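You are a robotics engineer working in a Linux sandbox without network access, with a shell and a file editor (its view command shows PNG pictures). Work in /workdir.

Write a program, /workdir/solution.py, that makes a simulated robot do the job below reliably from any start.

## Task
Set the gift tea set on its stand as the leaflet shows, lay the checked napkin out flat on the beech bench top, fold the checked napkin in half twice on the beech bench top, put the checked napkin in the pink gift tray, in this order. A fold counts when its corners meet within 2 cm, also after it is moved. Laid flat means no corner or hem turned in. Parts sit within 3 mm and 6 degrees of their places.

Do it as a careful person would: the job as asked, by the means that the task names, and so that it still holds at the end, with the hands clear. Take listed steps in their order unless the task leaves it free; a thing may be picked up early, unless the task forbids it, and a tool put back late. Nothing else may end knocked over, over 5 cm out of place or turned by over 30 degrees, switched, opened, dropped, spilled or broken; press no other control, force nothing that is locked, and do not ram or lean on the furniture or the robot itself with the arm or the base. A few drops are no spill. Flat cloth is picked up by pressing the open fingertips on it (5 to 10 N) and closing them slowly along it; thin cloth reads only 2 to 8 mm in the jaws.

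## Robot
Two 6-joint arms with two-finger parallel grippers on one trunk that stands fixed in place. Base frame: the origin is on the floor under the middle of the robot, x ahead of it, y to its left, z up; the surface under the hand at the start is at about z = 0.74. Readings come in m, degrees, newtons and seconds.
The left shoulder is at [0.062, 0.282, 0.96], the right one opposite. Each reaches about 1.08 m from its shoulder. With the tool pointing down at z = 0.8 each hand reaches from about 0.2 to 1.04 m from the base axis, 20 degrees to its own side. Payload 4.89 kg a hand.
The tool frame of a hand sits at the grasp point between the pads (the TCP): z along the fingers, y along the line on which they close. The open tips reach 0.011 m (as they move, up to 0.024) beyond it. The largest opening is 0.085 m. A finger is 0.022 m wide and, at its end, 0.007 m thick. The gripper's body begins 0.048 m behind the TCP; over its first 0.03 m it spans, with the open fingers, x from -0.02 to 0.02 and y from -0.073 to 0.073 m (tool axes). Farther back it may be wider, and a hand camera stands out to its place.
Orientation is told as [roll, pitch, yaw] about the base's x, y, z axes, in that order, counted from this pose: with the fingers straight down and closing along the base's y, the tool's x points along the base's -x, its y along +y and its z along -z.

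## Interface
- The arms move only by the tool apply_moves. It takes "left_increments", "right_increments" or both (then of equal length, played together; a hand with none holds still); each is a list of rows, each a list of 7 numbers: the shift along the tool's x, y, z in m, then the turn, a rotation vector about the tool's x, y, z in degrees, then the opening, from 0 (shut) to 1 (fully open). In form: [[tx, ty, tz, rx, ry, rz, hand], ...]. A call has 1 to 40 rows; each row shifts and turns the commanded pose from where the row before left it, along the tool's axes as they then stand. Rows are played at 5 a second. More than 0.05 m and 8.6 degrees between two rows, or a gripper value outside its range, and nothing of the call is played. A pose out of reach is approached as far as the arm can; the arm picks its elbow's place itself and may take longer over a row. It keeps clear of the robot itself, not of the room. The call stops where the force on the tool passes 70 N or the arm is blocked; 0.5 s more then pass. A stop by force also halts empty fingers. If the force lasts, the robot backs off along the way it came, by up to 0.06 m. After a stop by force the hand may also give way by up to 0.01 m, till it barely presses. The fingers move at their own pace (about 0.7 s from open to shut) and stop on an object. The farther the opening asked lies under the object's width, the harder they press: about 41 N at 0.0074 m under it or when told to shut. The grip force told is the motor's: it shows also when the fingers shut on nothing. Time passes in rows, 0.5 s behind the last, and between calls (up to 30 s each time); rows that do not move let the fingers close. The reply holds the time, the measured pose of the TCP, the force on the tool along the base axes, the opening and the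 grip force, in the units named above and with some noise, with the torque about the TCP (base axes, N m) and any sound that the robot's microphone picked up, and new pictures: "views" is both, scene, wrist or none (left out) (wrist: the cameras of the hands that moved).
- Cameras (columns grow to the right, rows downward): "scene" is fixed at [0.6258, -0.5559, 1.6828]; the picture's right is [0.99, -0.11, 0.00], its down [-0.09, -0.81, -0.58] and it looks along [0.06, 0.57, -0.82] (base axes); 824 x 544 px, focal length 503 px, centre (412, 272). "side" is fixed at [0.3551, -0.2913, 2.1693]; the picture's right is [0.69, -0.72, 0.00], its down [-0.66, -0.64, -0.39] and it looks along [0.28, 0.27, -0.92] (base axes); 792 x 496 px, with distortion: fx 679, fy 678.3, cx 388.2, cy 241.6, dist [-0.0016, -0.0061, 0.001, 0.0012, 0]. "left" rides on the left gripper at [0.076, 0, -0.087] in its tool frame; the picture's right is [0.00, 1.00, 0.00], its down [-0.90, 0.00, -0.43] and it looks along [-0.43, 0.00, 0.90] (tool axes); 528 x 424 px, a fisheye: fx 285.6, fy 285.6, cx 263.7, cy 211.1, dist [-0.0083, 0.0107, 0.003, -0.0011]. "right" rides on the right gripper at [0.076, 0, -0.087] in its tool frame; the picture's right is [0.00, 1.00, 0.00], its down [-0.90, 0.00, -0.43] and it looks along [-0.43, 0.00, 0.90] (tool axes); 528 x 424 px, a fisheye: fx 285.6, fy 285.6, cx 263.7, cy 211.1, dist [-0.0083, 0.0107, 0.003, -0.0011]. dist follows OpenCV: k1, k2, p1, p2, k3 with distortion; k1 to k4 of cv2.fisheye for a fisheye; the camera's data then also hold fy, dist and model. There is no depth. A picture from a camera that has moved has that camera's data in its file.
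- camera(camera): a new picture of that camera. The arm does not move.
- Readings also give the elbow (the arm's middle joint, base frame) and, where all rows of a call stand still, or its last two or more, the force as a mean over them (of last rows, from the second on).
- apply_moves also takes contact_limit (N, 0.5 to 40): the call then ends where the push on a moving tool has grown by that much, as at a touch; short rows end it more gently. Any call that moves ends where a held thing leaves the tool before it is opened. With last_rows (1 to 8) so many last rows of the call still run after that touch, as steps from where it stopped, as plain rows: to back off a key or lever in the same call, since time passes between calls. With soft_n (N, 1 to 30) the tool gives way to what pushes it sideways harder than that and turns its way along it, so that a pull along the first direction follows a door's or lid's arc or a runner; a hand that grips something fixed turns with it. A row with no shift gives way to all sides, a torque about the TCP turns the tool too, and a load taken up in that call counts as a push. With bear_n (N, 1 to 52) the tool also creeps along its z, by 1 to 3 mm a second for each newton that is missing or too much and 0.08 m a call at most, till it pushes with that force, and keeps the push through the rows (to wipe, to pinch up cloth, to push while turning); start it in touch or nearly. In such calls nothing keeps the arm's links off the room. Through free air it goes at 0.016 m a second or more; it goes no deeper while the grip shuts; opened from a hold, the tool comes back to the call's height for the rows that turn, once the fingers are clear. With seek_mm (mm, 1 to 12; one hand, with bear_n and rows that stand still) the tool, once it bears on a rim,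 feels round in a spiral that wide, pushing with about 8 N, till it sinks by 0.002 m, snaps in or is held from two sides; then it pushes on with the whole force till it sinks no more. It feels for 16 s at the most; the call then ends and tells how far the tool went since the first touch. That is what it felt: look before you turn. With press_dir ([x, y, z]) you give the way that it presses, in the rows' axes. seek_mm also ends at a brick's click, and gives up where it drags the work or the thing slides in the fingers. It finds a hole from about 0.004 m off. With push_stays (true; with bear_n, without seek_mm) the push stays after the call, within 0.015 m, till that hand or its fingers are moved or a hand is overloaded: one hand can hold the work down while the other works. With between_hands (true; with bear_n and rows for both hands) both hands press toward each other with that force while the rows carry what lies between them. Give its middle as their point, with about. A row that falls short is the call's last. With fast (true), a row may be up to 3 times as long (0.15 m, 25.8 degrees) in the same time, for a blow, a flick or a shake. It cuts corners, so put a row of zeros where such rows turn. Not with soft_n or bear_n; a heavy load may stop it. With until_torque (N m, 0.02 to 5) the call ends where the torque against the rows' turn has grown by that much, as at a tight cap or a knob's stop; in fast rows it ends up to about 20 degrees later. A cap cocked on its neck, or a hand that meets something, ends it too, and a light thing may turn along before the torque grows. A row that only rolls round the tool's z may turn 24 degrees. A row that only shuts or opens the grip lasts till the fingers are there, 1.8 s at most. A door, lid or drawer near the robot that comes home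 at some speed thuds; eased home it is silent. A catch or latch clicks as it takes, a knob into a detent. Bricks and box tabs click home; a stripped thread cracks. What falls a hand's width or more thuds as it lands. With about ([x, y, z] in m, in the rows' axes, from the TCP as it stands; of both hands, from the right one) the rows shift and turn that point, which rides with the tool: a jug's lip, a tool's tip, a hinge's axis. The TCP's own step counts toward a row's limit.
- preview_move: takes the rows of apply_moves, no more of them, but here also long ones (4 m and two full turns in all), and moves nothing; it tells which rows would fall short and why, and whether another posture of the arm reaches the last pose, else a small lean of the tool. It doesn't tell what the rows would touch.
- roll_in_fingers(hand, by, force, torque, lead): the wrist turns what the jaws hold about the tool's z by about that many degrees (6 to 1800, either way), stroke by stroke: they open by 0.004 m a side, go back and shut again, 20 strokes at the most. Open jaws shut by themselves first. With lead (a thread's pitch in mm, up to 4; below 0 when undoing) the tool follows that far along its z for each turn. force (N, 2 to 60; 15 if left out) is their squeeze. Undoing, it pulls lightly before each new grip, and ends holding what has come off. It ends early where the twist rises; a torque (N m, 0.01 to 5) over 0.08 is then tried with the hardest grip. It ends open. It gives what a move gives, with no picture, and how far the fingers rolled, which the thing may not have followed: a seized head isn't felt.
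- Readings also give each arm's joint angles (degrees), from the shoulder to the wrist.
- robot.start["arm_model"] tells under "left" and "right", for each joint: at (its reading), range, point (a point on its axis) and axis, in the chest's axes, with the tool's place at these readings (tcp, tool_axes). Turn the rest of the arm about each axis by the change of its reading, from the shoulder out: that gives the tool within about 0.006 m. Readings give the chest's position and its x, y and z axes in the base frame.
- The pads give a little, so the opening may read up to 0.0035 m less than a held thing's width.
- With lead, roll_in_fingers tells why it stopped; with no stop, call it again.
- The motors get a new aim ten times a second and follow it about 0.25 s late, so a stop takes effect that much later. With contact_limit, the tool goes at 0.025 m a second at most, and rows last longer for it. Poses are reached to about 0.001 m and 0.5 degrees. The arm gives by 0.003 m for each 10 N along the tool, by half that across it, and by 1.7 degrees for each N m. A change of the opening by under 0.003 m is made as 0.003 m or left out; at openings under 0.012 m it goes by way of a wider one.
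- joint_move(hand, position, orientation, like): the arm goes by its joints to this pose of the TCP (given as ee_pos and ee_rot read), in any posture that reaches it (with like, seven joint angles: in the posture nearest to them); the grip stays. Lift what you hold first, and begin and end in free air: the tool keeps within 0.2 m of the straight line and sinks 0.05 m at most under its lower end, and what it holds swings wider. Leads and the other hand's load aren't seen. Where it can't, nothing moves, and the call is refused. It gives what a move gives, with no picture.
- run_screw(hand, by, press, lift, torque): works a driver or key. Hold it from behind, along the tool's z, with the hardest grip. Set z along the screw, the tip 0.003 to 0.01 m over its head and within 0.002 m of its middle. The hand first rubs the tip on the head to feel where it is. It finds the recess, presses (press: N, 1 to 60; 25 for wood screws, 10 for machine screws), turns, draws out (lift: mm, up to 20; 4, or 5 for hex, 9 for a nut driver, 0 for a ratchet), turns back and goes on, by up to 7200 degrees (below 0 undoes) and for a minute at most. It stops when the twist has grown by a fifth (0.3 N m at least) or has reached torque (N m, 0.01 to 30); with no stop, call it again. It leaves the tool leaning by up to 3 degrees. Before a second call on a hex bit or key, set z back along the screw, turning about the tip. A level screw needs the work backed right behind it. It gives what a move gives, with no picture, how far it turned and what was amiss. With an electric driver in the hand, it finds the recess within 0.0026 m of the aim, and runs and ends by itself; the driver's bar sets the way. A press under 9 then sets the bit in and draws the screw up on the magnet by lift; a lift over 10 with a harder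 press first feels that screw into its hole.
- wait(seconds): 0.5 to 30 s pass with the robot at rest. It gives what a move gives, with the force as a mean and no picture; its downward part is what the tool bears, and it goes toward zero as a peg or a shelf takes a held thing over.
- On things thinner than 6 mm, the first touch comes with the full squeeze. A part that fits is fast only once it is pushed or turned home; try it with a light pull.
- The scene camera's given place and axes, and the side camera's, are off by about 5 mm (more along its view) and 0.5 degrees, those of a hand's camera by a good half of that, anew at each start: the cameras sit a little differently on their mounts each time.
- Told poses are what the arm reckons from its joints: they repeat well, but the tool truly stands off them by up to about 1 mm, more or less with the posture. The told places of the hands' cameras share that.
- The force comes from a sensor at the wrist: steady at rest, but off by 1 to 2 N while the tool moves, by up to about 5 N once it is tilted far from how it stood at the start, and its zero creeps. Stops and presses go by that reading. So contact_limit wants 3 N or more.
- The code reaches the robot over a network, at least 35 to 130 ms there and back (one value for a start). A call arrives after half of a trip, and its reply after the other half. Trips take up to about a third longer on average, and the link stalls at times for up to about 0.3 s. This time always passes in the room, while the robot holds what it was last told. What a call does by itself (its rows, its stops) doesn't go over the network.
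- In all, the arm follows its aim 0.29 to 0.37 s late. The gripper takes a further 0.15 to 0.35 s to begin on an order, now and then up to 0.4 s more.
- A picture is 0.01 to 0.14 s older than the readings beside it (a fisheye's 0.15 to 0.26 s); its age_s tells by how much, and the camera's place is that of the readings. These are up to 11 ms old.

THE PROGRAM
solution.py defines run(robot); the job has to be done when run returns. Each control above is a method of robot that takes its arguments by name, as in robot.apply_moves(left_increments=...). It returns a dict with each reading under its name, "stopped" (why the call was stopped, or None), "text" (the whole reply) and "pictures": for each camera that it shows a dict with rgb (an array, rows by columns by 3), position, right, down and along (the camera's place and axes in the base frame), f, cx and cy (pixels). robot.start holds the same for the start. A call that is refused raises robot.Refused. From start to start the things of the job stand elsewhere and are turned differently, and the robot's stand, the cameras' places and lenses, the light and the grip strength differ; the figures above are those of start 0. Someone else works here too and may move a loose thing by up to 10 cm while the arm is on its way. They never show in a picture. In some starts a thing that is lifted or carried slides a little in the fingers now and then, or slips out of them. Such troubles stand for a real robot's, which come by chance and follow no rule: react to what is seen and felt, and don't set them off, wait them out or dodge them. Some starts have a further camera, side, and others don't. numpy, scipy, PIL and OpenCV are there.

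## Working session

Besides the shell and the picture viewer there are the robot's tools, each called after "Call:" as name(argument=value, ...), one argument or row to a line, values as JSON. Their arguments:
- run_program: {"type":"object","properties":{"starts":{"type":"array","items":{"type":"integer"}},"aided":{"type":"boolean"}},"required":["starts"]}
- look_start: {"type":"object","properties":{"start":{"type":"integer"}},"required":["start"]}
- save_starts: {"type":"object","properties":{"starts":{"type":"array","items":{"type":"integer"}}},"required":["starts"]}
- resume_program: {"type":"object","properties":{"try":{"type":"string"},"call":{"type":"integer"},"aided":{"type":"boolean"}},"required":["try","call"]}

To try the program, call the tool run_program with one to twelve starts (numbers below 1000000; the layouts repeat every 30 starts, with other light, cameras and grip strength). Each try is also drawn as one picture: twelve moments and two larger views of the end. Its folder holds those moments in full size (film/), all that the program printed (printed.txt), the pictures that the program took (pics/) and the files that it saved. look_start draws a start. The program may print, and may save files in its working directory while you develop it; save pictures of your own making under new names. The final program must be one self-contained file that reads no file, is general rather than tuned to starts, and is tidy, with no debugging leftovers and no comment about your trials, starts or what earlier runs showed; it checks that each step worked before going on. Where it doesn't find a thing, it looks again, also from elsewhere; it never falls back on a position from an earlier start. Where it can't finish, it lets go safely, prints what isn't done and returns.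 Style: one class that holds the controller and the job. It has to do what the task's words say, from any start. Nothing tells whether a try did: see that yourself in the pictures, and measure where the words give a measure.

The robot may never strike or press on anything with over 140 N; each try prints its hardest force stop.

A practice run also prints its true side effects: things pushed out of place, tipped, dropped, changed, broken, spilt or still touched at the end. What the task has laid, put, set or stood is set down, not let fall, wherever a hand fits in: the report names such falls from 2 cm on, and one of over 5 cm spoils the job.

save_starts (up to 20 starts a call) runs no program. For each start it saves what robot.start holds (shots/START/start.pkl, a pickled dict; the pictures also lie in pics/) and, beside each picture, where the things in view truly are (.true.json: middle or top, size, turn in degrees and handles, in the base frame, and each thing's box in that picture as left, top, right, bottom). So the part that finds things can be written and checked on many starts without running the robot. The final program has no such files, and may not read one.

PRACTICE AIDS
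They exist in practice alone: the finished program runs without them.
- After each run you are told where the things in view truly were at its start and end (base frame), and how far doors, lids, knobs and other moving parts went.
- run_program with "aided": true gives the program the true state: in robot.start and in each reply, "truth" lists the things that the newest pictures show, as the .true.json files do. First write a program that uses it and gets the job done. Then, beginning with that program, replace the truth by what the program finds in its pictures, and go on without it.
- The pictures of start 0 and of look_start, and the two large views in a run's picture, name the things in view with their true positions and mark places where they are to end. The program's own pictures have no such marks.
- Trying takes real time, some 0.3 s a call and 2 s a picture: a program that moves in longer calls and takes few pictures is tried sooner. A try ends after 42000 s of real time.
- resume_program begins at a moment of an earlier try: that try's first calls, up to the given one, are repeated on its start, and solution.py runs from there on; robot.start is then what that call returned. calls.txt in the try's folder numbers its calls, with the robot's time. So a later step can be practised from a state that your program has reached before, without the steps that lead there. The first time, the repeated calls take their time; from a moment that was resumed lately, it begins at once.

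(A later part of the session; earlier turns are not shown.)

```bash
cd /workdir && cat src/b_motion.py
```

```text
class TeaSetJob:
    """Controller of the two arms and the job that they do."""

    def __init__(self, robot):
        self.robot = robot
        self.reading = robot.start
        self.opening = {hand: 1.0 for hand in SIDE}
        self.mount = {hand: (np.zeros(3), np.eye(3)) for hand in SIDE}
        self.balance = {hand: np.ones(3, np.float32) for hand in SIDE}
        self.front = self.right_edge = self.leaflet = self.stand = self.board = None
        self.tray = self.tray_home = self.napkin = None

    # ------------------------------------------------------------------ motion

    def pose(self, hand):
        turned = Rotation.from_euler("xyz", self.reading[hand + "_ee_rot"], degrees=True).as_matrix()
        return np.array(self.reading[hand + "_ee_pos"], float), turned @ np.diag([-1.0, 1.0, -1.0])

    def width(self, hand):
        return self.reading[hand + "_opening"]

    def holding(self, hand):
        return self.opening[hand] < 0.05 and self.width(hand) > 0.0007

    def force(self, hand):
        return np.array(self.reading[hand + "_contact_force"], float)

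    @staticmethod
    def to(p=None, axes=None, opening=None, rows=1):
        """A waypoint; what is left out stays as it is."""
        return p, axes, opening, rows

    def move(self, ways, step=0.04, degrees=8.0, **options):
        """Plays the hands' waypoints together. True if a touch ended the move early."""
        now = {hand: (self.pose(hand), self.opening[hand]) for hand in ways}
        rows = {hand: [] for hand in ways}
        for waypoints in itertools.zip_longest(*ways.values(), fillvalue=self.to()):
            goals, count = {}, 1
            for hand, (p, axes, opening, least) in zip(ways, waypoints):
                start, was = now[hand]
                goal = (start[0] if p is None else p, start[1] if axes is None else axes)
                goals[hand] = (goal, was if opening is None else float(np.clip(opening, 0, 1)))
                tilt, roll = turns(hand, start, goal)
                count = max(count, least, int(np.ceil(np.linalg.norm(goal[0] - start[0]) / step)),
                            int(np.ceil(np.hypot(np.degrees(np.linalg.norm(tilt)), roll) / degrees)))
            for hand, (goal, opening) in goals.items():
                poses = between(hand, now[hand][0], goal, np.linspace(0, 1, count + 1))
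                for (p, axes), (p1, axes1), g in zip(poses, poses[1:], np.linspace(now[hand][1], opening, count + 1)[1:]):
                    spin = Rotation.from_matrix(axes.T @ axes1).as_rotvec(degrees=True)
                    rows[hand].append([float(v) for v in (*((p1 - p) @ axes), *spin, g)])
            now = goals
        for first in range(0, len(rows[hand]), 40):
            chunk = {hand + "_increments": rows[hand][first:first + 40] for hand in ways}
            self.reading = self.robot.apply_moves(**chunk, **options)
            for hand in ways:
                self.opening[hand] = chunk[hand + "_increments"][-1][6]
            if self.reading["stopped"]:
                if "contact_limit" in options:
                    return True
                raise Trouble("a move was stopped: " + self.reading["stopped"])
        for hand, ((p, axes), _) in now.items():
            if not options and np.linalg.norm(self.pose(hand)[0] - p) > 0.008:
                raise Trouble(f"the {hand} hand fell short of its place")
        return False

    def go(self, hand, *waypoints, **options):
        return self.move({hand: list(waypoints)}, **options)

    def free(self, poses):
        """Whether the arms reach these poses, clear of each other, the bench and the leaflet."""
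        arms = {hand: reach(hand, *poses[hand]) if hand in poses else arm(hand, *self.pose(hand)) for hand in SIDE}
        if any(arms[hand] is None for hand in poses):
            return False
        for hand in poses:
            points, radii = link_points(arms[hand][1])
            points, radii = points[:-14], radii[:-14]
            if (points[:, 2] - radii < BENCH).any() or (self.leaflet_gap(points) < radii + 0.005).any():
                return False
        return None in arms.values() or arm_gap(arms["left"][1], arms["right"][1]) > 0.014

    def leaflet_gap(self, points):
        """Distance of the points from the wedge that the leaning leaflet fills."""
        if self.leaflet is None:
            return np.ones(len(points))
        foot, back, half = self.leaflet
        q = points - foot
        return np.max([0.59 * q[:, 2] - 0.81 * q @ back, np.abs(q @ np.cross(UP, back)) - half, q[:, 2] - 0.27], 0)

    def passable(self, stations):
        """Whether the way through these stations (each: hand -> pose) is free."""
        if not all(self.free(station) for station in stations[1:]):
            return False
        for a, b in zip(stations, stations[1:]):
            ways = {hand: between(hand, a[hand], b[hand], np.linspace(0, 1, 7)[1:-1]) for hand in b}
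            if not all(self.free(dict(zip(ways, poses))) for poses in zip(*ways.values())):
                return False
        return True

    @staticmethod
    def aloft(pose, floor):
        """The pose, raised till all of the gripper is above the floor."""
        p, axes = pose
        lowest = p[2] + min((gripper_points(opening, 1) @ axes[2]).min() for opening in (0, 1))
        return p + max(0.0, floor - lowest) * UP, axes

    def route(self, goals, floor=BENCH + 0.1):
        """Stations that take the hands to their goals over everything on the bench, or None."""
        start = {hand: self.pose(hand) for hand in goals}
        lifted, above = ({hand: self.aloft(poses[hand], floor) for hand in goals} for poses in (start, goals))
        rest = {hand: np.array([0.5, 0.3 * SIDE[hand], floor + 0.1]) for hand in goals}
        detours = [[], [{hand: (rest[hand], tool(lifted[hand][1][:, 0])) for hand in goals},
                        {hand: (rest[hand], tool(above[hand][1][:, 0])) for hand in goals}]]
        for detour in detours:
            if self.passable([lifted, *detour, above, goals]):
                return [lifted, *detour, above, goals]
        return None

    def travel(self, goals, opening=None, floor=BENCH + 0.1):
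        stations = self.route(goals, floor)
        if stations is None and len(goals) == 1:
            self.park(OTHER[next(iter(goals))])
            stations = self.route(goals, floor)
        if stations is None:
            raise Trouble("no free way for the arm")
        self.move({hand: [self.to(*station[hand], opening if i else None) for i, station in enumerate(stations)]
                   + [self.to(rows=2)] for hand in goals})

    def ways_aside(self, hand):
        """A free way that takes the hand to its resting place beside the work, or None; and the plainest way there."""
        place, now = np.array([0.45, 0.47 * SIDE[hand], 1.0]), self.pose(hand)
        start = self.aloft(now, BENCH + 0.07)
        upright = tool(start[1][:, 0])
        goals = [(place, tool(side)) for side in (upright[:, 0], heading(180), heading(90 * SIDE[hand]))]
        detours = [[], [(start[0] + 0.03 * UP, upright)], [(np.array([0.6, start[0][1] + 0.1 * SIDE[hand], 0.93]), upright)]]
        ways = [[start, *detour, goal] for detour in detours for goal in goals]
        return next((way for way in ways if self.passable([{hand: pose} for pose in [now, *way]])), None), ways[4]

    def park(self, *hands):
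        for hand in (hand for hand in hands if not self.holding(hand)):
            way, blind = self.ways_aside(hand)
            if np.linalg.norm(self.pose(hand)[0] - blind[-1][0]) > 0.01:
                other = None if way else self.ways_aside(OTHER[hand])[0]
                if other and not self.holding(OTHER[hand]):
                    self.go(OTHER[hand], *(self.to(*pose) for pose in other))
                    way = self.ways_aside(hand)[0]
                self.go(hand, *(self.to(*pose) for pose in way or blind))

    def effort(self, hand, pose):
        """How far the joints have to go to this pose, in degrees."""
        a, b = arm(hand, *self.pose(hand)), arm(hand, *pose)
        return np.abs(a[0] - b[0]).max() + 0.3 * abs(b[0][5]) if a and b else 360.0

    # ------------------------------------------------------------------ pictures

    def shoot(self, hand):
        return self.develop(hand, self.robot.camera(camera=hand)["pictures"][hand])

    def develop(self, hand, raw):
        """A hand camera's picture with its calibrated place and a mask of what the gripper leaves visible."""
        p, axes = self.pose(hand)
        picture = {"rgb": raw["rgb"] * self.balance[hand], "hand": hand, "tool": (p, axes), "dist": raw["dist"],
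                   "focal": np.array([raw["f"], raw["fy"]]), "centre": np.array([raw["cx"], raw["cy"]]),
                   "told": (np.array(raw["position"]), np.column_stack([raw["right"], raw["down"], raw["along"]]))}
        picture = self.mounted(picture, *self.mount[hand])
        rows, columns = np.indices(raw["rgb"].shape[:2])
        seen = (np.hypot(columns - raw["cx"], rows - raw["cy"]) < 1.02 * raw["f"]).astype(np.uint8)
        sections = gripper_sections(np.clip(self.width(hand) / JAWS, 0, 1))[:-1]
        for a, b, side in ((a, b, side) for a, b in zip(sections, sections[1:]) for side in (-1, 1)):
            corners = [(x * (s[2] + 0.001), side * y, s[3] + 0.001) for s in (a, b) for x in (-1, 1)
                       for y in np.linspace(s[0] - 0.002, s[1] + 0.003, 4)]
            pixels = project(picture, p + np.array(corners) @ axes.T)
            cv2.fillConvexPoly(seen, cv2.convexHull(pixels.round().astype(np.int32)), 0)
        picture["seen"] = seen
        return picture

    @staticmethod
    def mounted(picture, shift, twist):
        position, axes = picture["told"]
        return {**picture, "position": position + axes @ shift, "axes": axes @ twist}

    def calibrate(self, pictures):
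        """Finds where a camera truly sits from the edges of the open fingers in its pictures."""
        first = pictures[0]
        p, axes = first["tool"]
        shade = np.mean([np.log(cv2.GaussianBlur(picture["rgb"][..., 0], (0, 0), 0.8) + 4) for picture in pictures], 0)
        edges = np.linspace(PAD_EDGES[:, 0], PAD_EDGES[:, 1], 12)
        points = p + np.stack([edges, edges * [1, -1, 1]]) @ axes.T
        along = np.diff(project(first, points[:, [0, -1]]), axis=1)
        across = along[..., ::-1] * [1, -1] / np.linalg.norm(along, axis=-1, keepdims=True)
        across *= np.array([[-1, 1, 1], [1, -1, -1]])[:, None, :, None]

        def dullness(millimetres):
            pixels = project(self.mounted(first, np.array(millimetres) / 1000, np.eye(3)), points)
            light, dark = (map_coordinates(shade, (pixels + s * across).T[::-1], order=1) for s in (1, -1))
            return -np.sqrt(np.maximum((light - dark).mean(1), 0)).sum()

        rough = min(itertools.product(range(-9, 10), range(-9, 10), range(-12, 13, 2)), key=dullness)
        fine = minimize(dullness, rough, method="Nelder-Mead", options={"initial_simplex": rough + np.eye(4, 3)})
        self.mount[first["hand"]] = (fine.x / 1000, np.eye(3))
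        for picture in pictures:
            picture.update(self.mounted(picture, *self.mount[first["hand"]]))

    @staticmethod
    def viewpoint(target, distance, bearing, tilt):
        """Tool pose whose camera sees the target from that bearing, tilt degrees off the vertical."""
        side = heading(bearing)
        axes = tool(side, side, tilt - 15)
        return target - axes @ (CAMERA + distance * np.array([-0.259, 0, 0.966])), axes

    def look(self, hands, target, distance, bearings=range(0, 360, 45), tilts=(5, 15, 30)):
        """A picture of the target from the handiest of these viewpoints, or None."""
        for tilt in tilts:
            options = [(hand, self.viewpoint(target, distance, bearing, tilt)) for hand in hands for bearing in bearings]
            options = [(hand, pose) for hand, pose in options if reach(hand, *pose)]
            for hand, pose in sorted(options, key=lambda option: self.effort(*option)):
                if np.linalg.norm(level(self.pose(OTHER[hand])[0] - target)) < 0.27 or not self.route({hand: pose}):
                    self.park(OTHER[hand])
                if self.route({hand: pose}):
                    self.travel({hand: pose}, 1.0)
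                    return self.shoot(hand)
        return None

    @staticmethod
    def plan_view(pictures, low, high, cell, z=BENCH):
        """The plane at height z as seen from straight above: colours, what was seen, and the cells' places."""
        x, y = np.meshgrid(np.arange(low[0], high[0], cell), np.arange(low[1], high[1], cell), indexing="ij")
        places = np.stack([x, y, np.full_like(x, z)], -1)
        image, best = np.ones(places.shape, np.float32), np.zeros(x.shape)
        for picture in pictures:
            u, v = project(picture, places).astype(np.float32).transpose(2, 0, 1)
            rays = picture["position"] - places
            steep = rays[..., 2] / (rays ** 2).sum(-1) * cv2.remap(picture["seen"], u, v, cv2.INTER_NEAREST)
            better = steep > best
            image[better] = cv2.remap(picture["rgb"], u, v, cv2.INTER_LINEAR, borderMode=cv2.BORDER_REPLICATE)[better]
            best = np.maximum(best, steep)
        return image, best > 0, places
```

```bash
cd /workdir && cat src/c_scene.py src/e_tray.py
```

```text
    # ------------------------------------------------------------------ the bench and what is on it

    def overview(self, shift=0.0):
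        """Four pictures that cover the near part of the bench."""
        pictures = []
        for x, tilt in ((0.43, 0), (0.76, 20)):
            targets = {"left": np.array([x, 0.33 + shift, BENCH]), "right": np.array([x, -0.22 + shift, BENCH])}
            self.travel({hand: self.viewpoint(targets[hand], 0.42, 180, tilt) for hand in SIDE}, 1.0)
            pictures += [self.shoot(hand) for hand in SIDE]
        return pictures

    def balance_colours(self, pictures):
        """Scales each camera's colours so that the beech comes out grey."""
        for hand in SIDE:
            own = [picture for picture in pictures if picture["hand"] == hand]
            image, seen, _ = self.plan_view(own, (0.46, 0.2 * SIDE[hand] - 0.15), (0.85, 0.2 * SIDE[hand] + 0.4), 0.005)
            ratios = np.log((image[seen] + 1) / (image[seen][:, 1:2] + 1))
            warm = ratios[:, 2] < np.median(ratios[:, 2]) + 0.1
            gains = np.exp(-np.median(ratios[warm], 0)).astype(np.float32)
            self.balance[hand] = self.balance[hand] * gains
            for picture in own:
                picture["rgb"] = picture["rgb"] * gains

    def survey(self):
        for shift in (0.0, 0.07, -0.07):
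            pictures = self.overview(shift)
            self.balance_colours(pictures)
            for hand in SIDE:
                self.calibrate([picture for picture in pictures if picture["hand"] == hand])
            if self.read_bench(pictures):
                return pictures
        raise Trouble("the bench, the stand or the tray was not found")

    def read_bench(self, pictures):
        cell = 0.003
        image, seen, places = self.plan_view(pictures, (0.2, -0.7), (1.1, 0.8), cell)
        blue, green, _ = tones(image)
        wood = seen & (blue < 0.3) & (np.abs(green) < 0.1)
        xs, ys = places[:, 0, 0], places[0, :, 1]
        across = wood[:, (ys > -0.3) & (ys < 0.55)].mean(1) > 0.5
        if not across.any():
            return False
        self.front = xs[across.argmax()] + 0.01
        self.right_edge = ys[(wood[(xs > self.front) & (xs < self.front + 0.45)].mean(0) > 0.35).argmax()] + 0.008
        on_bench = seen & (places[..., 0] > self.front) & (places[..., 1] > self.right_edge)
        cloth = self.cloth_mask(image, on_bench, cell)
        self.napkin = places[cloth].mean(0) if cloth.any() else None
        paper = on_bench & ~grown(cloth, 3) & (blue > 0.3) & (green > -0.12) & (places[..., 0] > self.front + 0.36)
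        paper &= (places[..., 1] > self.right_edge + 0.2) & (places[..., 1] < self.right_edge + 1.1)
        for blob in blobs(grown(grown(paper, -2), 2), 0.01 / cell ** 2)[:1]:
            self.leaflet = self.foot_line(places[blob])
        self.tray = self.tray_home = self.find_tray(pictures)
        self.stand = self.find_stand(pictures)
        self.board = self.find_board(pictures) if self.stand else None
        return None not in (self.tray, self.stand, self.board)

    @staticmethod
    def foot_line(points):
        """Middle, backward direction and half length of the edge on which the leaflet stands."""
        hull = cv2.approxPolyDP(cv2.convexHull(points[:, :2].astype(np.float32)), 0.004, True)[:, 0]
        edges = [(level(a, BENCH), level(b, BENCH)) for a, b in zip(hull, np.roll(hull, -1, 0))]
        a, b = max(edges, key=lambda e: (e[0][1] - e[1][1]) - 0.7 * abs(e[0][0] - e[1][0]))
        length = np.linalg.norm(b - a)
        return (a + b) / 2, np.cross(UP, unit(b - a)), max(length / 2, 0.42 - length / 2)

    def find_tray(self, pictures):
        cell = 0.002
        image, seen, places = self.plan_view(pictures, (0.2, -0.7), (1.2, 0.3), cell, BENCH + TRAY[2])
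        pink = grown(grown(seen & (tones(image)[1] < -0.11), 2), -2)
        for blob in blobs(pink, 0.004 / cell ** 2)[:2]:
            middle, yaw, sides = rectangle(places[blob])
            if np.abs(sides - 2 * TRAY[0]).max() < 0.025:
                ray = min((middle - picture["position"] for picture in pictures), key=np.linalg.norm)
                for axis, side in zip((heading(yaw), heading(yaw + 90)), sides):
                    middle += axis * np.clip(ray @ axis / 0.15, -1, 1) * (side / 2 - TRAY[0])
                return middle, (yaw + 45) % 90 - 45
        return None

    @staticmethod
    def match(maps, pattern, places, reach_out, yaws):
        """Place (middle, yaw) and score of the best fit of pattern(x, y, yaw), one layer for each map."""
        cell = places[1, 0, 0] - places[0, 0, 0]
        n = int(reach_out / cell)
        x, y = np.mgrid[-n:n + 1, -n:n + 1] * cell
        best = (-np.inf, None)
        for yaw in yaws:
            c, s, _ = heading(yaw)
            layers = pattern(c * x + s * y, c * y - s * x, yaw)
            score = sum(cv2.filter2D(m.astype(np.float32), -1, layer.astype(np.float32), borderType=cv2.BORDER_CONSTANT)
                        for m, layer in zip(maps, layers))
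            i = np.unravel_index(score.argmax(), score.shape)
            if score[i] > best[0]:
                best = (score[i], (level(places[i], BENCH), float(yaw)))
        return best

    def find_stand(self, pictures):
        """The stand is a pale sheet with five dark seats."""
        image, seen, places = self.plan_view(pictures, (self.front, -0.2), (self.front + 0.45, 0.75), 0.003, BENCH + STAND[2])
        blue, green, bright = tones(image, 1.2)
        dark = np.clip(cv2.morphologyEx(bright, cv2.MORPH_BLACKHAT, np.ones((17, 17))) / 0.5, 0, 1) * seen
        pale = np.clip(blue / 0.25, 0, 1) * (blue < 0.9) * (green > -0.12) * seen

        def pattern(x, y, _):
            seat = np.any([np.hypot(x - u, y - v) < r - 0.002 for (u, v), r in zip(SEATS, SEAT_RADII)], 0)
            sheet = (np.abs(x) < STAND[0]) & (np.abs(y) < STAND[1])
            around = (np.abs(x) < STAND[0] + 0.012) & (np.abs(y) < STAND[1] + 0.012) & ~sheet
            return seat / seat.sum() - (sheet & ~seat) / (sheet & ~seat).sum(), 0.5 * (sheet / sheet.sum() - around / around.sum())

        score, place = self.match((dark, pale), pattern, places, 0.135, np.arange(0, 360, 3))
        self.scores = [score]
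        return place if score > 0.45 else None

    def find_board(self, pictures):
        """The board has the bench's colour, so it is found by the shade outside its four edges."""
        rises = 0
        for picture in pictures:
            image, seen, places = self.plan_view([picture], (self.front + 0.1, -0.1), (self.front + 0.5, 0.7), 0.002, BENCH + BOARD[2])
            blue, green, bright = tones(image, 0.6)
            wood = grown(seen, -3) & grown((blue < 0.3) & (np.abs(green) < 0.1), -2) & (box_gap(places, self.stand, STAND) > 0.008)
            slopes = [cv2.blur(slope * wood, size) for slope, size in zip(np.gradient(bright), ((5, 1), (1, 5)))]
            rises = np.maximum(rises, [np.clip((sign * slope - 0.015) / 0.06, 0, 1) for slope in slopes for sign in (1, -1)])

        def pattern(x, y, _):
            def edge(across, along, length):
                weight = (np.exp(-(across / 0.0025) ** 2) - 0.25 * np.exp(-((across - 0.01) / 0.005) ** 2)) * (np.abs(along) < length)
                return weight / weight[weight > 0].sum()
            return [edge(BOARD[1] - sign * y, x, BOARD[0]) for sign in (1, -1)] + [edge(BOARD[0] + sign * x, y, BOARD[1]) for sign in (1, -1)]

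        score, place = self.match(rises, pattern, places, 0.14, np.arange(66, 115, 1.5))
        self.scores.append(score)
        return place if score > 0.6 else None

    @staticmethod
    def cloth_mask(image, where, cell):
        """The napkin: what is paler than beech close to blue checks."""
        blue, green, _ = tones(image, 0.7)
        bluer = cv2.morphologyEx(blue, cv2.MORPH_TOPHAT, np.ones((2 * int(0.008 / cell) + 1,) * 2))
        checks = grown(where & (blue > 0.68) & (bluer > 0.15) & (green > -0.15), 0.013 / cell)
        mask = where & checks & (blue > 0.27) & (green > -0.15)
        found = blobs(grown(grown(mask, 1), -1), 0.0012 / cell ** 2)
        if not found:
            return np.zeros_like(where)
        outlines, _ = cv2.findContours(found[0].astype(np.uint8), cv2.RETR_EXTERNAL, cv2.CHAIN_APPROX_NONE)
        return cv2.fillPoly(np.zeros(mask.shape, np.uint8), outlines, 1) > 0

    # ------------------------------------------------------------------ the tray

    @staticmethod
    def touching(point, axes, opening=0.0):
        """Pose with the middle of the fingertips over the point and the lower fingertip at its height."""
        tips = gripper_points(opening, 1)[:18] @ axes[2]
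        return level(point - tip_reach(opening) * axes[:, 2], point[2] - tips.min()), axes

    def clear(self, poses, opening=0.2, tray=True):
        """Whether the grippers at these poses keep off the tea set, the board, the leaflet and the tray."""
        boxes = [(self.stand, (*STAND[:2], 0.085), 0.015), (self.board, BOARD, 0.005)] + [(self.tray, TRAY, 0.006)] * tray
        for p, axes in poses.values():
            points = p + gripper_points(opening, 0.02) @ axes.T
            if (self.leaflet_gap(points) < 0.01).any() or any(box_gap(points, *box[:2]).min() < box[2] for box in boxes):
                return False
        return True

    def see_tray(self):
        picture = self.look(["right"], self.tray[0], 0.36, (180, 135, 225, 90, 270), (10, 25, 40))
        found = (self.find_tray([picture]) if picture else None) or self.find_tray(self.overview())
        if found is None:
            raise Trouble("the tray was not found")
        self.tray = found

    def slide_tray(self, middle, yaw):
        """Takes the tray by its near wall and slides it to that place."""
        for attempt in range(4):
            self.see_tray()
            twist = (yaw - self.tray[1] + 45) % 90 - 45
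            if np.linalg.norm(self.tray[0] - middle) < 0.018 and abs(twist) < 8:
                return
            for wall, side in itertools.product((180, 270, 90), (-90, 90)):
                start, goal = (self.touching(c + (TRAY[0] - 0.003) * heading(a + wall) + 0.009 * UP, tool(heading(a + wall + side)))
                               for c, a in (self.tray, (middle, self.tray[1] + twist)))
                stations = [{"right": self.aloft(start, BENCH + 0.05)}, {"right": start}, {"right": goal}]
                if self.carriable(stations) and self.clear(stations[1], 0.55, tray=False):
                    break
            else:
                raise Trouble("the tray is out of reach")
            self.travel(stations[0], 0.55)
            if not self.go("right", self.to(*start), step=0.005, contact_limit=4):
                self.go("right", self.to(opening=0.1, rows=4), self.to(opening=0.02), self.to(rows=3))
                try:
                    self.go("right", self.to(*goal), step=0.015, degrees=4)
                except Trouble:
                    pass
                self.go("right", self.to(opening=0.25), self.to(rows=3))
                self.tray = (middle, yaw)
            self.go("right", self.to(self.pose("right")[0] + 0.04 * UP), step=0.02)
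        raise Trouble("the tray could not be moved to its place")

    def carriable(self, stations):
        """Whether the way is free and the tools roll the short way round on it."""
        return self.passable([stations[0], *stations]) and all(
            abs(turns(hand, a[hand], b[hand])[1]) < 175 for a, b in zip(stations, stations[1:]) for hand in b)
```

```bash
cd /workdir && sed -n 1,260p src/f_cloth.py
```

```text
    # ------------------------------------------------------------------ seeing the napkin

    def outline(self, pictures, middle, half, cell):
        """The napkin round middle as seen from above: its border in steps of 1 mm, anticlockwise; or None."""
        image, seen, places = self.plan_view(pictures, middle - half, middle + half, cell, BENCH + 0.002)
        on_bench = (places[..., 0] > self.front) & (places[..., 1] > self.right_edge)
        mask = self.cloth_mask(image, seen & on_bench, cell)
        if not mask.any():
            return None
        cells = cv2.findContours(mask.astype(np.uint8), cv2.RETR_EXTERNAL, cv2.CHAIN_APPROX_NONE)[0][0][:, 0, ::-1]
        border = gaussian_filter1d(places[cells[:, 0], cells[:, 1]], 0.0012 / cell, axis=0, mode="wrap")
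        border = border if np.cross(border, np.roll(border, -1, 0))[:, 2].sum() > 0 else border[::-1]
        way = np.r_[0, np.cumsum(np.linalg.norm(np.diff(border, axis=0), axis=1))]
        border = np.column_stack([np.interp(np.arange(0, way[-1], 0.001), way, column) for column in border.T])
        seen[[0, -1]] = seen[:, [0, -1]] = False
        (xx, xy), (_, yy) = (np.gradient(slope) for slope in np.gradient(tones(image, 0.002 / cell)[0]))
        weave = (xx - yy + 2j * xy) ** 2 / (np.hypot(xx - yy, 2 * xy) + 1e-9)
        inner = grown(mask, -0.005 / cell)
        return {"border": border, "area": mask.sum() * cell ** 2, "middle": level(places[mask].mean(0), BENCH),
                "cut": places[mask & grown(~seen & on_bench, 3)], "inner": places[inner], "weave": weave[inner],
                "hidden": places[~seen | ~on_bench][::3]}

    def see_napkin(self, hands=("right", "left"), distance=0.44, whole=True):
        """The napkin's outline, from further viewpoints until all of it is in the pictures."""
        pictures, target, view = [], self.napkin, None
        for attempt in range(4):
            if target is not None:
                picture = self.look(hands, target, distance if attempt == 0 else 0.34, tilts=(5, 18, 30, 42))
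                pictures += [picture] if picture else []
                view = self.outline(pictures, self.napkin, 0.36, 0.00125)
            if view is None and whole:
                pictures = self.overview(0.04 * attempt)
                view = self.outline(pictures, np.array([0.65, 0.0, BENCH]), 0.6, 0.002)
            if view is not None:
                self.napkin = view["middle"]
                if len(view["cut"]) < 10 or not whole:
                    break
                target = level(view["cut"][len(view["cut"]) // 2] + self.napkin, 2 * BENCH) / 2
        if view is None:
            raise Trouble("the napkin was not found")
        return view

    @staticmethod
    def line_through(points):
        middle = points.mean(0)
        direction = np.linalg.svd(points - middle, full_matrices=False)[2][0]
        return middle, direction * np.sign(direction @ (points[-1] - points[0]))

    @staticmethod
    def crossing(a, b):
        return a[0] + a[1] * np.cross(b[0] - a[0], b[1])[2] / np.cross(a[1], b[1])[2]

    @staticmethod
    def along_checks(view, point, direction):
        """1 if the checks round the point run along the direction, -1 if they run slantwise to it."""
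        weave = view["weave"][np.linalg.norm(view["inner"] - point, axis=1) < 0.02]
        return (weave.sum() * (direction[0] - 1j * direction[1]) ** 4).real / (np.abs(weave).sum() + 1e-9)

    def corners(self, view):
        """Corners of the napkin that lie free: right angles of the border whose legs follow the checks."""
        border, found = view["border"], []
        for near, far in ((5, 26), (15, 42)):
            legs = [np.roll(border, -s * far, 0) - np.roll(border, -s * near, 0) for s in (1, -1)]
            opening = np.degrees(np.arctan2(np.cross(*legs)[:, 2], (legs[0] * legs[1]).sum(1)))
            crooked = 2 * (far - near) - 1000 * sum(np.linalg.norm(leg, axis=1) for leg in legs)
            chord = np.linalg.norm(np.roll(border, near, 0) - np.roll(border, -near, 0), axis=1)
            cost = np.abs(opening - 90) / 20 + crooked / 1.5
            candidates = np.flatnonzero(cost < 1.3)
            for i in candidates[np.argsort(cost[candidates] + 0.3 * chord[candidates] / (0.001 * near))]:
                lines = [self.line_through(border[(i + s * np.arange(near, far)) % len(border)]) for s in (1, -1)]
                point, inward = self.crossing(*lines), unit(lines[0][1] + lines[1][1])
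                if any(np.linalg.norm(point - corner["point"]) < 0.025 for corner in found):
                    continue
                aligned = -self.along_checks(view, point + 0.027 * inward, inward)
                around = border[(i + np.arange(-20, 21)) % len(border)]
                tip = around[(around @ inward).argmin()]
                hidden = len(view["hidden"]) and np.linalg.norm(view["hidden"] - tip, axis=1).min() < 0.012
                if aligned > 0.25 and not hidden:
                    found.append({"point": point, "tip": tip, "inward": inward, "hems": [line[1] for line in lines], "index": i,
                                  "quality": aligned - 0.3 * cost[i] - 20 * np.linalg.norm(point - tip)})
        return sorted(found, key=lambda corner: -corner["quality"])

    def quadrangle(self, view):
        """The four-sided figure that the border follows: its corners, how much each lacks, and the deepest bay."""
        border = view["border"]
        middle, yaw, sides = rectangle(border)
        lines, stretches = [], []
        for k in range(4):
            out, along = heading(yaw + 90 * k), heading(yaw + 90 * k + 90)
            depth, offset = sides[k % 2] / 2 - (border - middle) @ out, (border - middle) @ along
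            stretch = (np.abs(offset) < sides[1 - k % 2] / 2 - 0.035) & (depth < min(sides) / 2)
            if stretch.sum() < 40:
                return None
            points = border[stretch][np.argsort(offset[stretch])]
            keep = np.ones(len(points), bool)
            for _ in range(3):
                line = self.line_through(points[keep])
                inside = (points - line[0]) @ np.cross(UP, line[1])
                keep = inside <= max(0.002, np.median(inside))
            lines.append(line)
            stretches.append(np.column_stack([points, inside]))
        points = np.array([self.crossing(a, b) for a, b in zip(lines, lines[1:] + lines[:1])])
        lack, stretches = np.linalg.norm(border - points[:, None], axis=-1).min(1), np.vstack(stretches)
        apart = (np.linalg.norm(stretches[:, None, :3] - points, axis=-1) > 0.015 + 1.6 * lack).all(1)
        return {"points": points, "lack": lack, "bay": stretches[apart, 3].max(initial=0.0),
                "sides": np.linalg.norm(np.roll(points, -1, 0) - points, axis=1)}

    def spots(self, view):
        """Where the napkin can be pinched: its corners, then other points at which the border sticks out."""
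        border, spots = view["border"], self.corners(view)
        ahead, behind = np.roll(border, -18, 0) - border, np.roll(border, 18, 0) - border
        sharpness = np.cross(ahead, behind)[:, 2] / 0.018 ** 2
        for i in np.argsort(-sharpness):
            if sharpness[i] > -0.1 and all(np.linalg.norm(border[i] - spot["tip"]) > 0.04 for spot in spots):
                spots.append({"point": border[i], "tip": border[i], "inward": unit(np.cross(UP, ahead[i] - behind[i])),
                              "hems": [unit(ahead[i]), unit(behind[i])], "index": i, "quality": 0.3 * sharpness[i] - 1})
        return spots

    def hem_pairs(self, view, spots):
        """Pairs of spots, anticlockwise, with the border's length between them; those most likely joined by a hem first."""
        border, pairs = view["border"], []
        hemlike = [self.along_checks(view, point, unit(ahead - behind))
                   for point, ahead, behind in zip(border[::10], np.roll(border, -6, 0)[::10], np.roll(border, 6, 0)[::10])]
        for a, b in itertools.permutations(spots, 2):
            steps = (b["index"] - a["index"]) % len(border)
            if 0.15 < np.linalg.norm(a["point"] - b["point"]) < 0.315 and steps < 400:
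                passed = sum(25 < (spot["index"] - a["index"]) % len(border) < steps - 25 for spot in spots if spot["quality"] > -0.4)
                rank = a["quality"] + b["quality"] - 0.009 * max(0, abs(steps - 290) - 10) - 0.3 * passed
                rank += 0.7 * np.take(hemlike, a["index"] // 10 + np.arange(2, steps // 10 - 1), mode="wrap").mean()
                pairs.append((rank, a, b, steps / 1000))
        return sorted(pairs, key=lambda pair: -pair[0])

    # ------------------------------------------------------------------ handling the napkin

    def pinch_poses(self, spot, axes, gather=GATHER):
        """Poses above the spot, with the fingers down astride the napkin's border, and with them shut."""
        half = gather / 2 + 0.003
        down = self.touching(level(spot["tip"] + (gather - half) * spot["inward"], BENCH + 0.004), axes, 2 * half / JAWS)
        return (down[0] + 0.08 * UP, axes), down, (down[0] + 0.7 * half * spot["inward"], axes)

    def pinch_ways(self, hand, spot, leans=(0, 20, -20)):
        """Tool axes with which that hand can pinch there."""
        sides = [s * np.cross(UP, spot["inward"]) for s in (1, -1)]
        ways = [tool(side, side, lean) for lean in leans for side in sides]
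        return [axes for axes in ways if all(reach(hand, *pose) for pose in self.pinch_poses(spot, axes))
                and self.clear({hand: self.pinch_poses(spot, axes)[1]}, 0.5)]

    def pinch(self, grips, gather=GATHER, exact=False):
        """Pinches the napkin (hand -> spot, axes); the inner finger stays where it is set down.

        Unless the spots are exact, they are corrected by a look from close by."""
        self.travel({hand: self.pinch_poses(*grip, gather)[0] for hand, grip in grips.items()},
                    (gather + 0.006) / JAWS, BENCH + 0.08)
        poses = {}
        for hand, (spot, axes) in grips.items():
            view = self.outline([self.shoot(hand)], spot["tip"], 0.07, 0.0007)
            offsets = view["border"] - spot["tip"] if view else np.ones((1, 3))
            offsets = offsets[np.linalg.norm(offsets, axis=1) < 0.025]
            outermost = offsets @ spot["inward"] + 0.4 * np.abs(offsets @ np.cross(UP, spot["inward"]))
            if len(offsets) < 10 or np.linalg.norm(offsets[outermost.argmin()]) > 0.022:
                raise Trouble("the napkin is not where it was seen")
            self.log('offset',hand,offsets[outermost.argmin()])
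            poses[hand] = self.pinch_poses({**spot, "tip": spot["tip"] + offsets[outermost.argmin()] * (not exact)}, axes, gather)
        self.move({hand: [self.to(down[0] + 0.02 * UP), self.to(*down, rows=2)] for hand, (_, down, _) in poses.items()}, 0.03)
        self.move({hand: [self.to(rows=4), self.to(self.pose(hand)[0] + shut[0] - down[0], opening=0.12, rows=4), self.to(opening=0)]
                   for hand, (_, down, shut) in poses.items()}, bear_n=7)
        self.move({hand: [self.to(self.pose(hand)[0] + 0.015 * UP, rows=2)] for hand in grips})
        self.log('pinched',{h:(self.width(h),self.reading[h+'_gripper_force']) for h in grips})
        if not all(self.holding(hand) for hand in grips):
            raise Trouble("a pinch came up empty")

    def follow(self, stations, step=0.03):
        self.move({hand: [self.to(*station[hand]) for station in stations] for hand in stations[0]}, step)

    @staticmethod
    def release(station):
        """Stations by which leaning hands lift the upper finger off the cloth and draw the lower one out from under it."""
        return [{hand: (p + 0.015 * np.sign(axes[2, 1]) * axes[:, 1] - back * unit(level(axes[:, 2])) + up * UP, axes)
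                 for hand, (p, axes) in station.items()} for back, up in ((0, 0), (0.045, 0.003), (0.045, 0.045))]

    def let_go(self, station, retreat):
        """Opens the hands that stand at the station, and withdraws them to the retreat."""
        opened, out, raised = self.release(station)
        self.move({hand: [self.to(level(station[hand][0], opened[hand][0][2]), opening=0.1), self.to(*opened[hand], 0.35, 2),
                          self.to(rows=3), self.to(*out[hand], rows=4), self.to(*raised[hand], rows=2), self.to(*retreat[hand])]
                   for hand in station})

    def put_down(self):
        """Brings whatever cloth the hands still hold back onto the bench and lets go of it there."""
        holders = [hand for hand in SIDE if self.holding(hand)]
        with contextlib.suppress(Trouble):
            if holders and max(self.pose(hand)[0][2] for hand in holders) > BENCH + 0.07:
                if len(holders) == 1:
                    self.go(OTHER[holders[0]], self.to(opening=0.4), self.to(rows=3))
                    self.park(OTHER[holders[0]])
                self.napkin = np.array([self.front + 0.2, self.lane, BENCH])
                places = {hand: self.napkin + [0.1, 0.1 * SIDE[hand] * (len(holders) - 1), 0.035] for hand in holders}
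                self.move({hand: [self.to(level(places[hand], BENCH + 0.22), tool(self.pose(hand)[1][:, 0])),
                                  self.to(places[hand])] for hand in holders}, 0.03)
        for hand in SIDE:
            with contextlib.suppress(Trouble):
                if self.opening[hand] < 0.3 or self.pose(hand)[0][2] < BENCH + 0.06:
                    self.go(hand, self.to(self.pose(hand)[0] + 0.01 * UP), self.to(opening=max(0.4, self.opening[hand])),
                            self.to(rows=3), self.to(self.pose(hand)[0] + 0.06 * UP, rows=3))

    def spread_stations(self, sides, gap, style):
        """Stations of both hands as they hang the napkin before the bench's edge and draw it onto the top."""
        hang_bearing, hang_lean, diagonal, lean = style

        def station(x, z, share):
            poses = {}
            for hand, side in sides.items():
                s, roll = SIDE[hand], diagonal * share
                axes = tool(side * heading(s * (90 + roll)), heading(s * (hang_bearing + share * (diagonal - hang_bearing))),
                            hang_lean + share * (lean - hang_lean))
                poses[hand] = self.touching(np.array([self.front + x, self.lane + s * gap / 2, BENCH + z]), axes)
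            return poses

        return [station(*step) for step in ((0.12, 0.31, 0), (-0.05, 0.31, 0), (-0.05, 0.2, 0), (0.03, 0.17, 0), (0.14, 0.1, 0.3),
                                            (0.24, 0.035, 0.75), (0.305, 0.008, 1), (0.325, 0.005, 1))]

    def plan_spread(self, grips, hems):
        """How to spread the napkin from these pinches, with the hems that lead from each to the other; or None."""
        sides = {hand: -np.sign(grips[hand][1][:, 0] @ hems[hand]) for hand in SIDE}
        poses = {hand: self.pinch_poses(*grip)[2] for hand, grip in grips.items()}
        tips = {hand: p + TIP * axes[:, 2] for hand, (p, axes) in poses.items()}
        across, middle = level(tips["left"] - tips["right"]), (tips["left"] + tips["right"]) / 2
        gap = min(np.linalg.norm(across), 0.22)
        middle = np.array([np.clip(middle[0], self.front + 0.12, self.front + 0.3), self.lane - 0.02, BENCH + 0.22])
        rise = [{hand: (p + 0.04 * UP, axes) for hand, (p, axes) in poses.items()}, {}]
        for hand, side in sides.items():
            out = SIDE[hand] * unit(across)
            rise[1][hand] = self.touching(middle + out * gap / 2, tool(side * out, out, 20))
        if not self.free(poses) or not self.carriable(rise):
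            return None
        for end, hang in itertools.product(((45, 45), (30, 42), (45, 32), (15, 35), (60, 35)), ((90, 30), (45, 35), (10, 30))):
            stations = self.spread_stations(sides, 0.25, hang + end)
            if self.clear(stations[-1]) and self.carriable(rise[1:] + stations + self.release(stations[-1]) + stations[4:5]):
                return sides, rise, hang + end, gap
        return None

    def spread(self, sides, rise, style, gap):
        """With the napkin in both hands: pulls it straight between them and lays it out."""
        self.follow(rise + self.spread_stations(sides, gap, style)[:1], 0.04)
        pulls = []
        for gap in (gap, *np.arange(gap + 0.01, 0.272, 0.008)):
            self.follow(self.spread_stations(sides, gap, style)[:1])
            self.move({hand: [self.to(rows=4)] for hand in SIDE})
            pulls.append((self.force("right") - self.force("left"))[1] / 2)
            if pulls[-1] - np.median(pulls) > 1.0:
                break
        self.log('gap',gap,np.array(pulls),style,sides)
        stations = self.spread_stations(sides, gap - 0.004, style)
        self.follow(stations[1:3], 0.035)
        self.follow(stations[3:], 0.025)
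        self.let_go(stations[-1], stations[4])
        self.napkin = np.array([self.front + 0.2, self.lane, BENCH])

    def spread_by_pair(self, pairs, crosswise):
```

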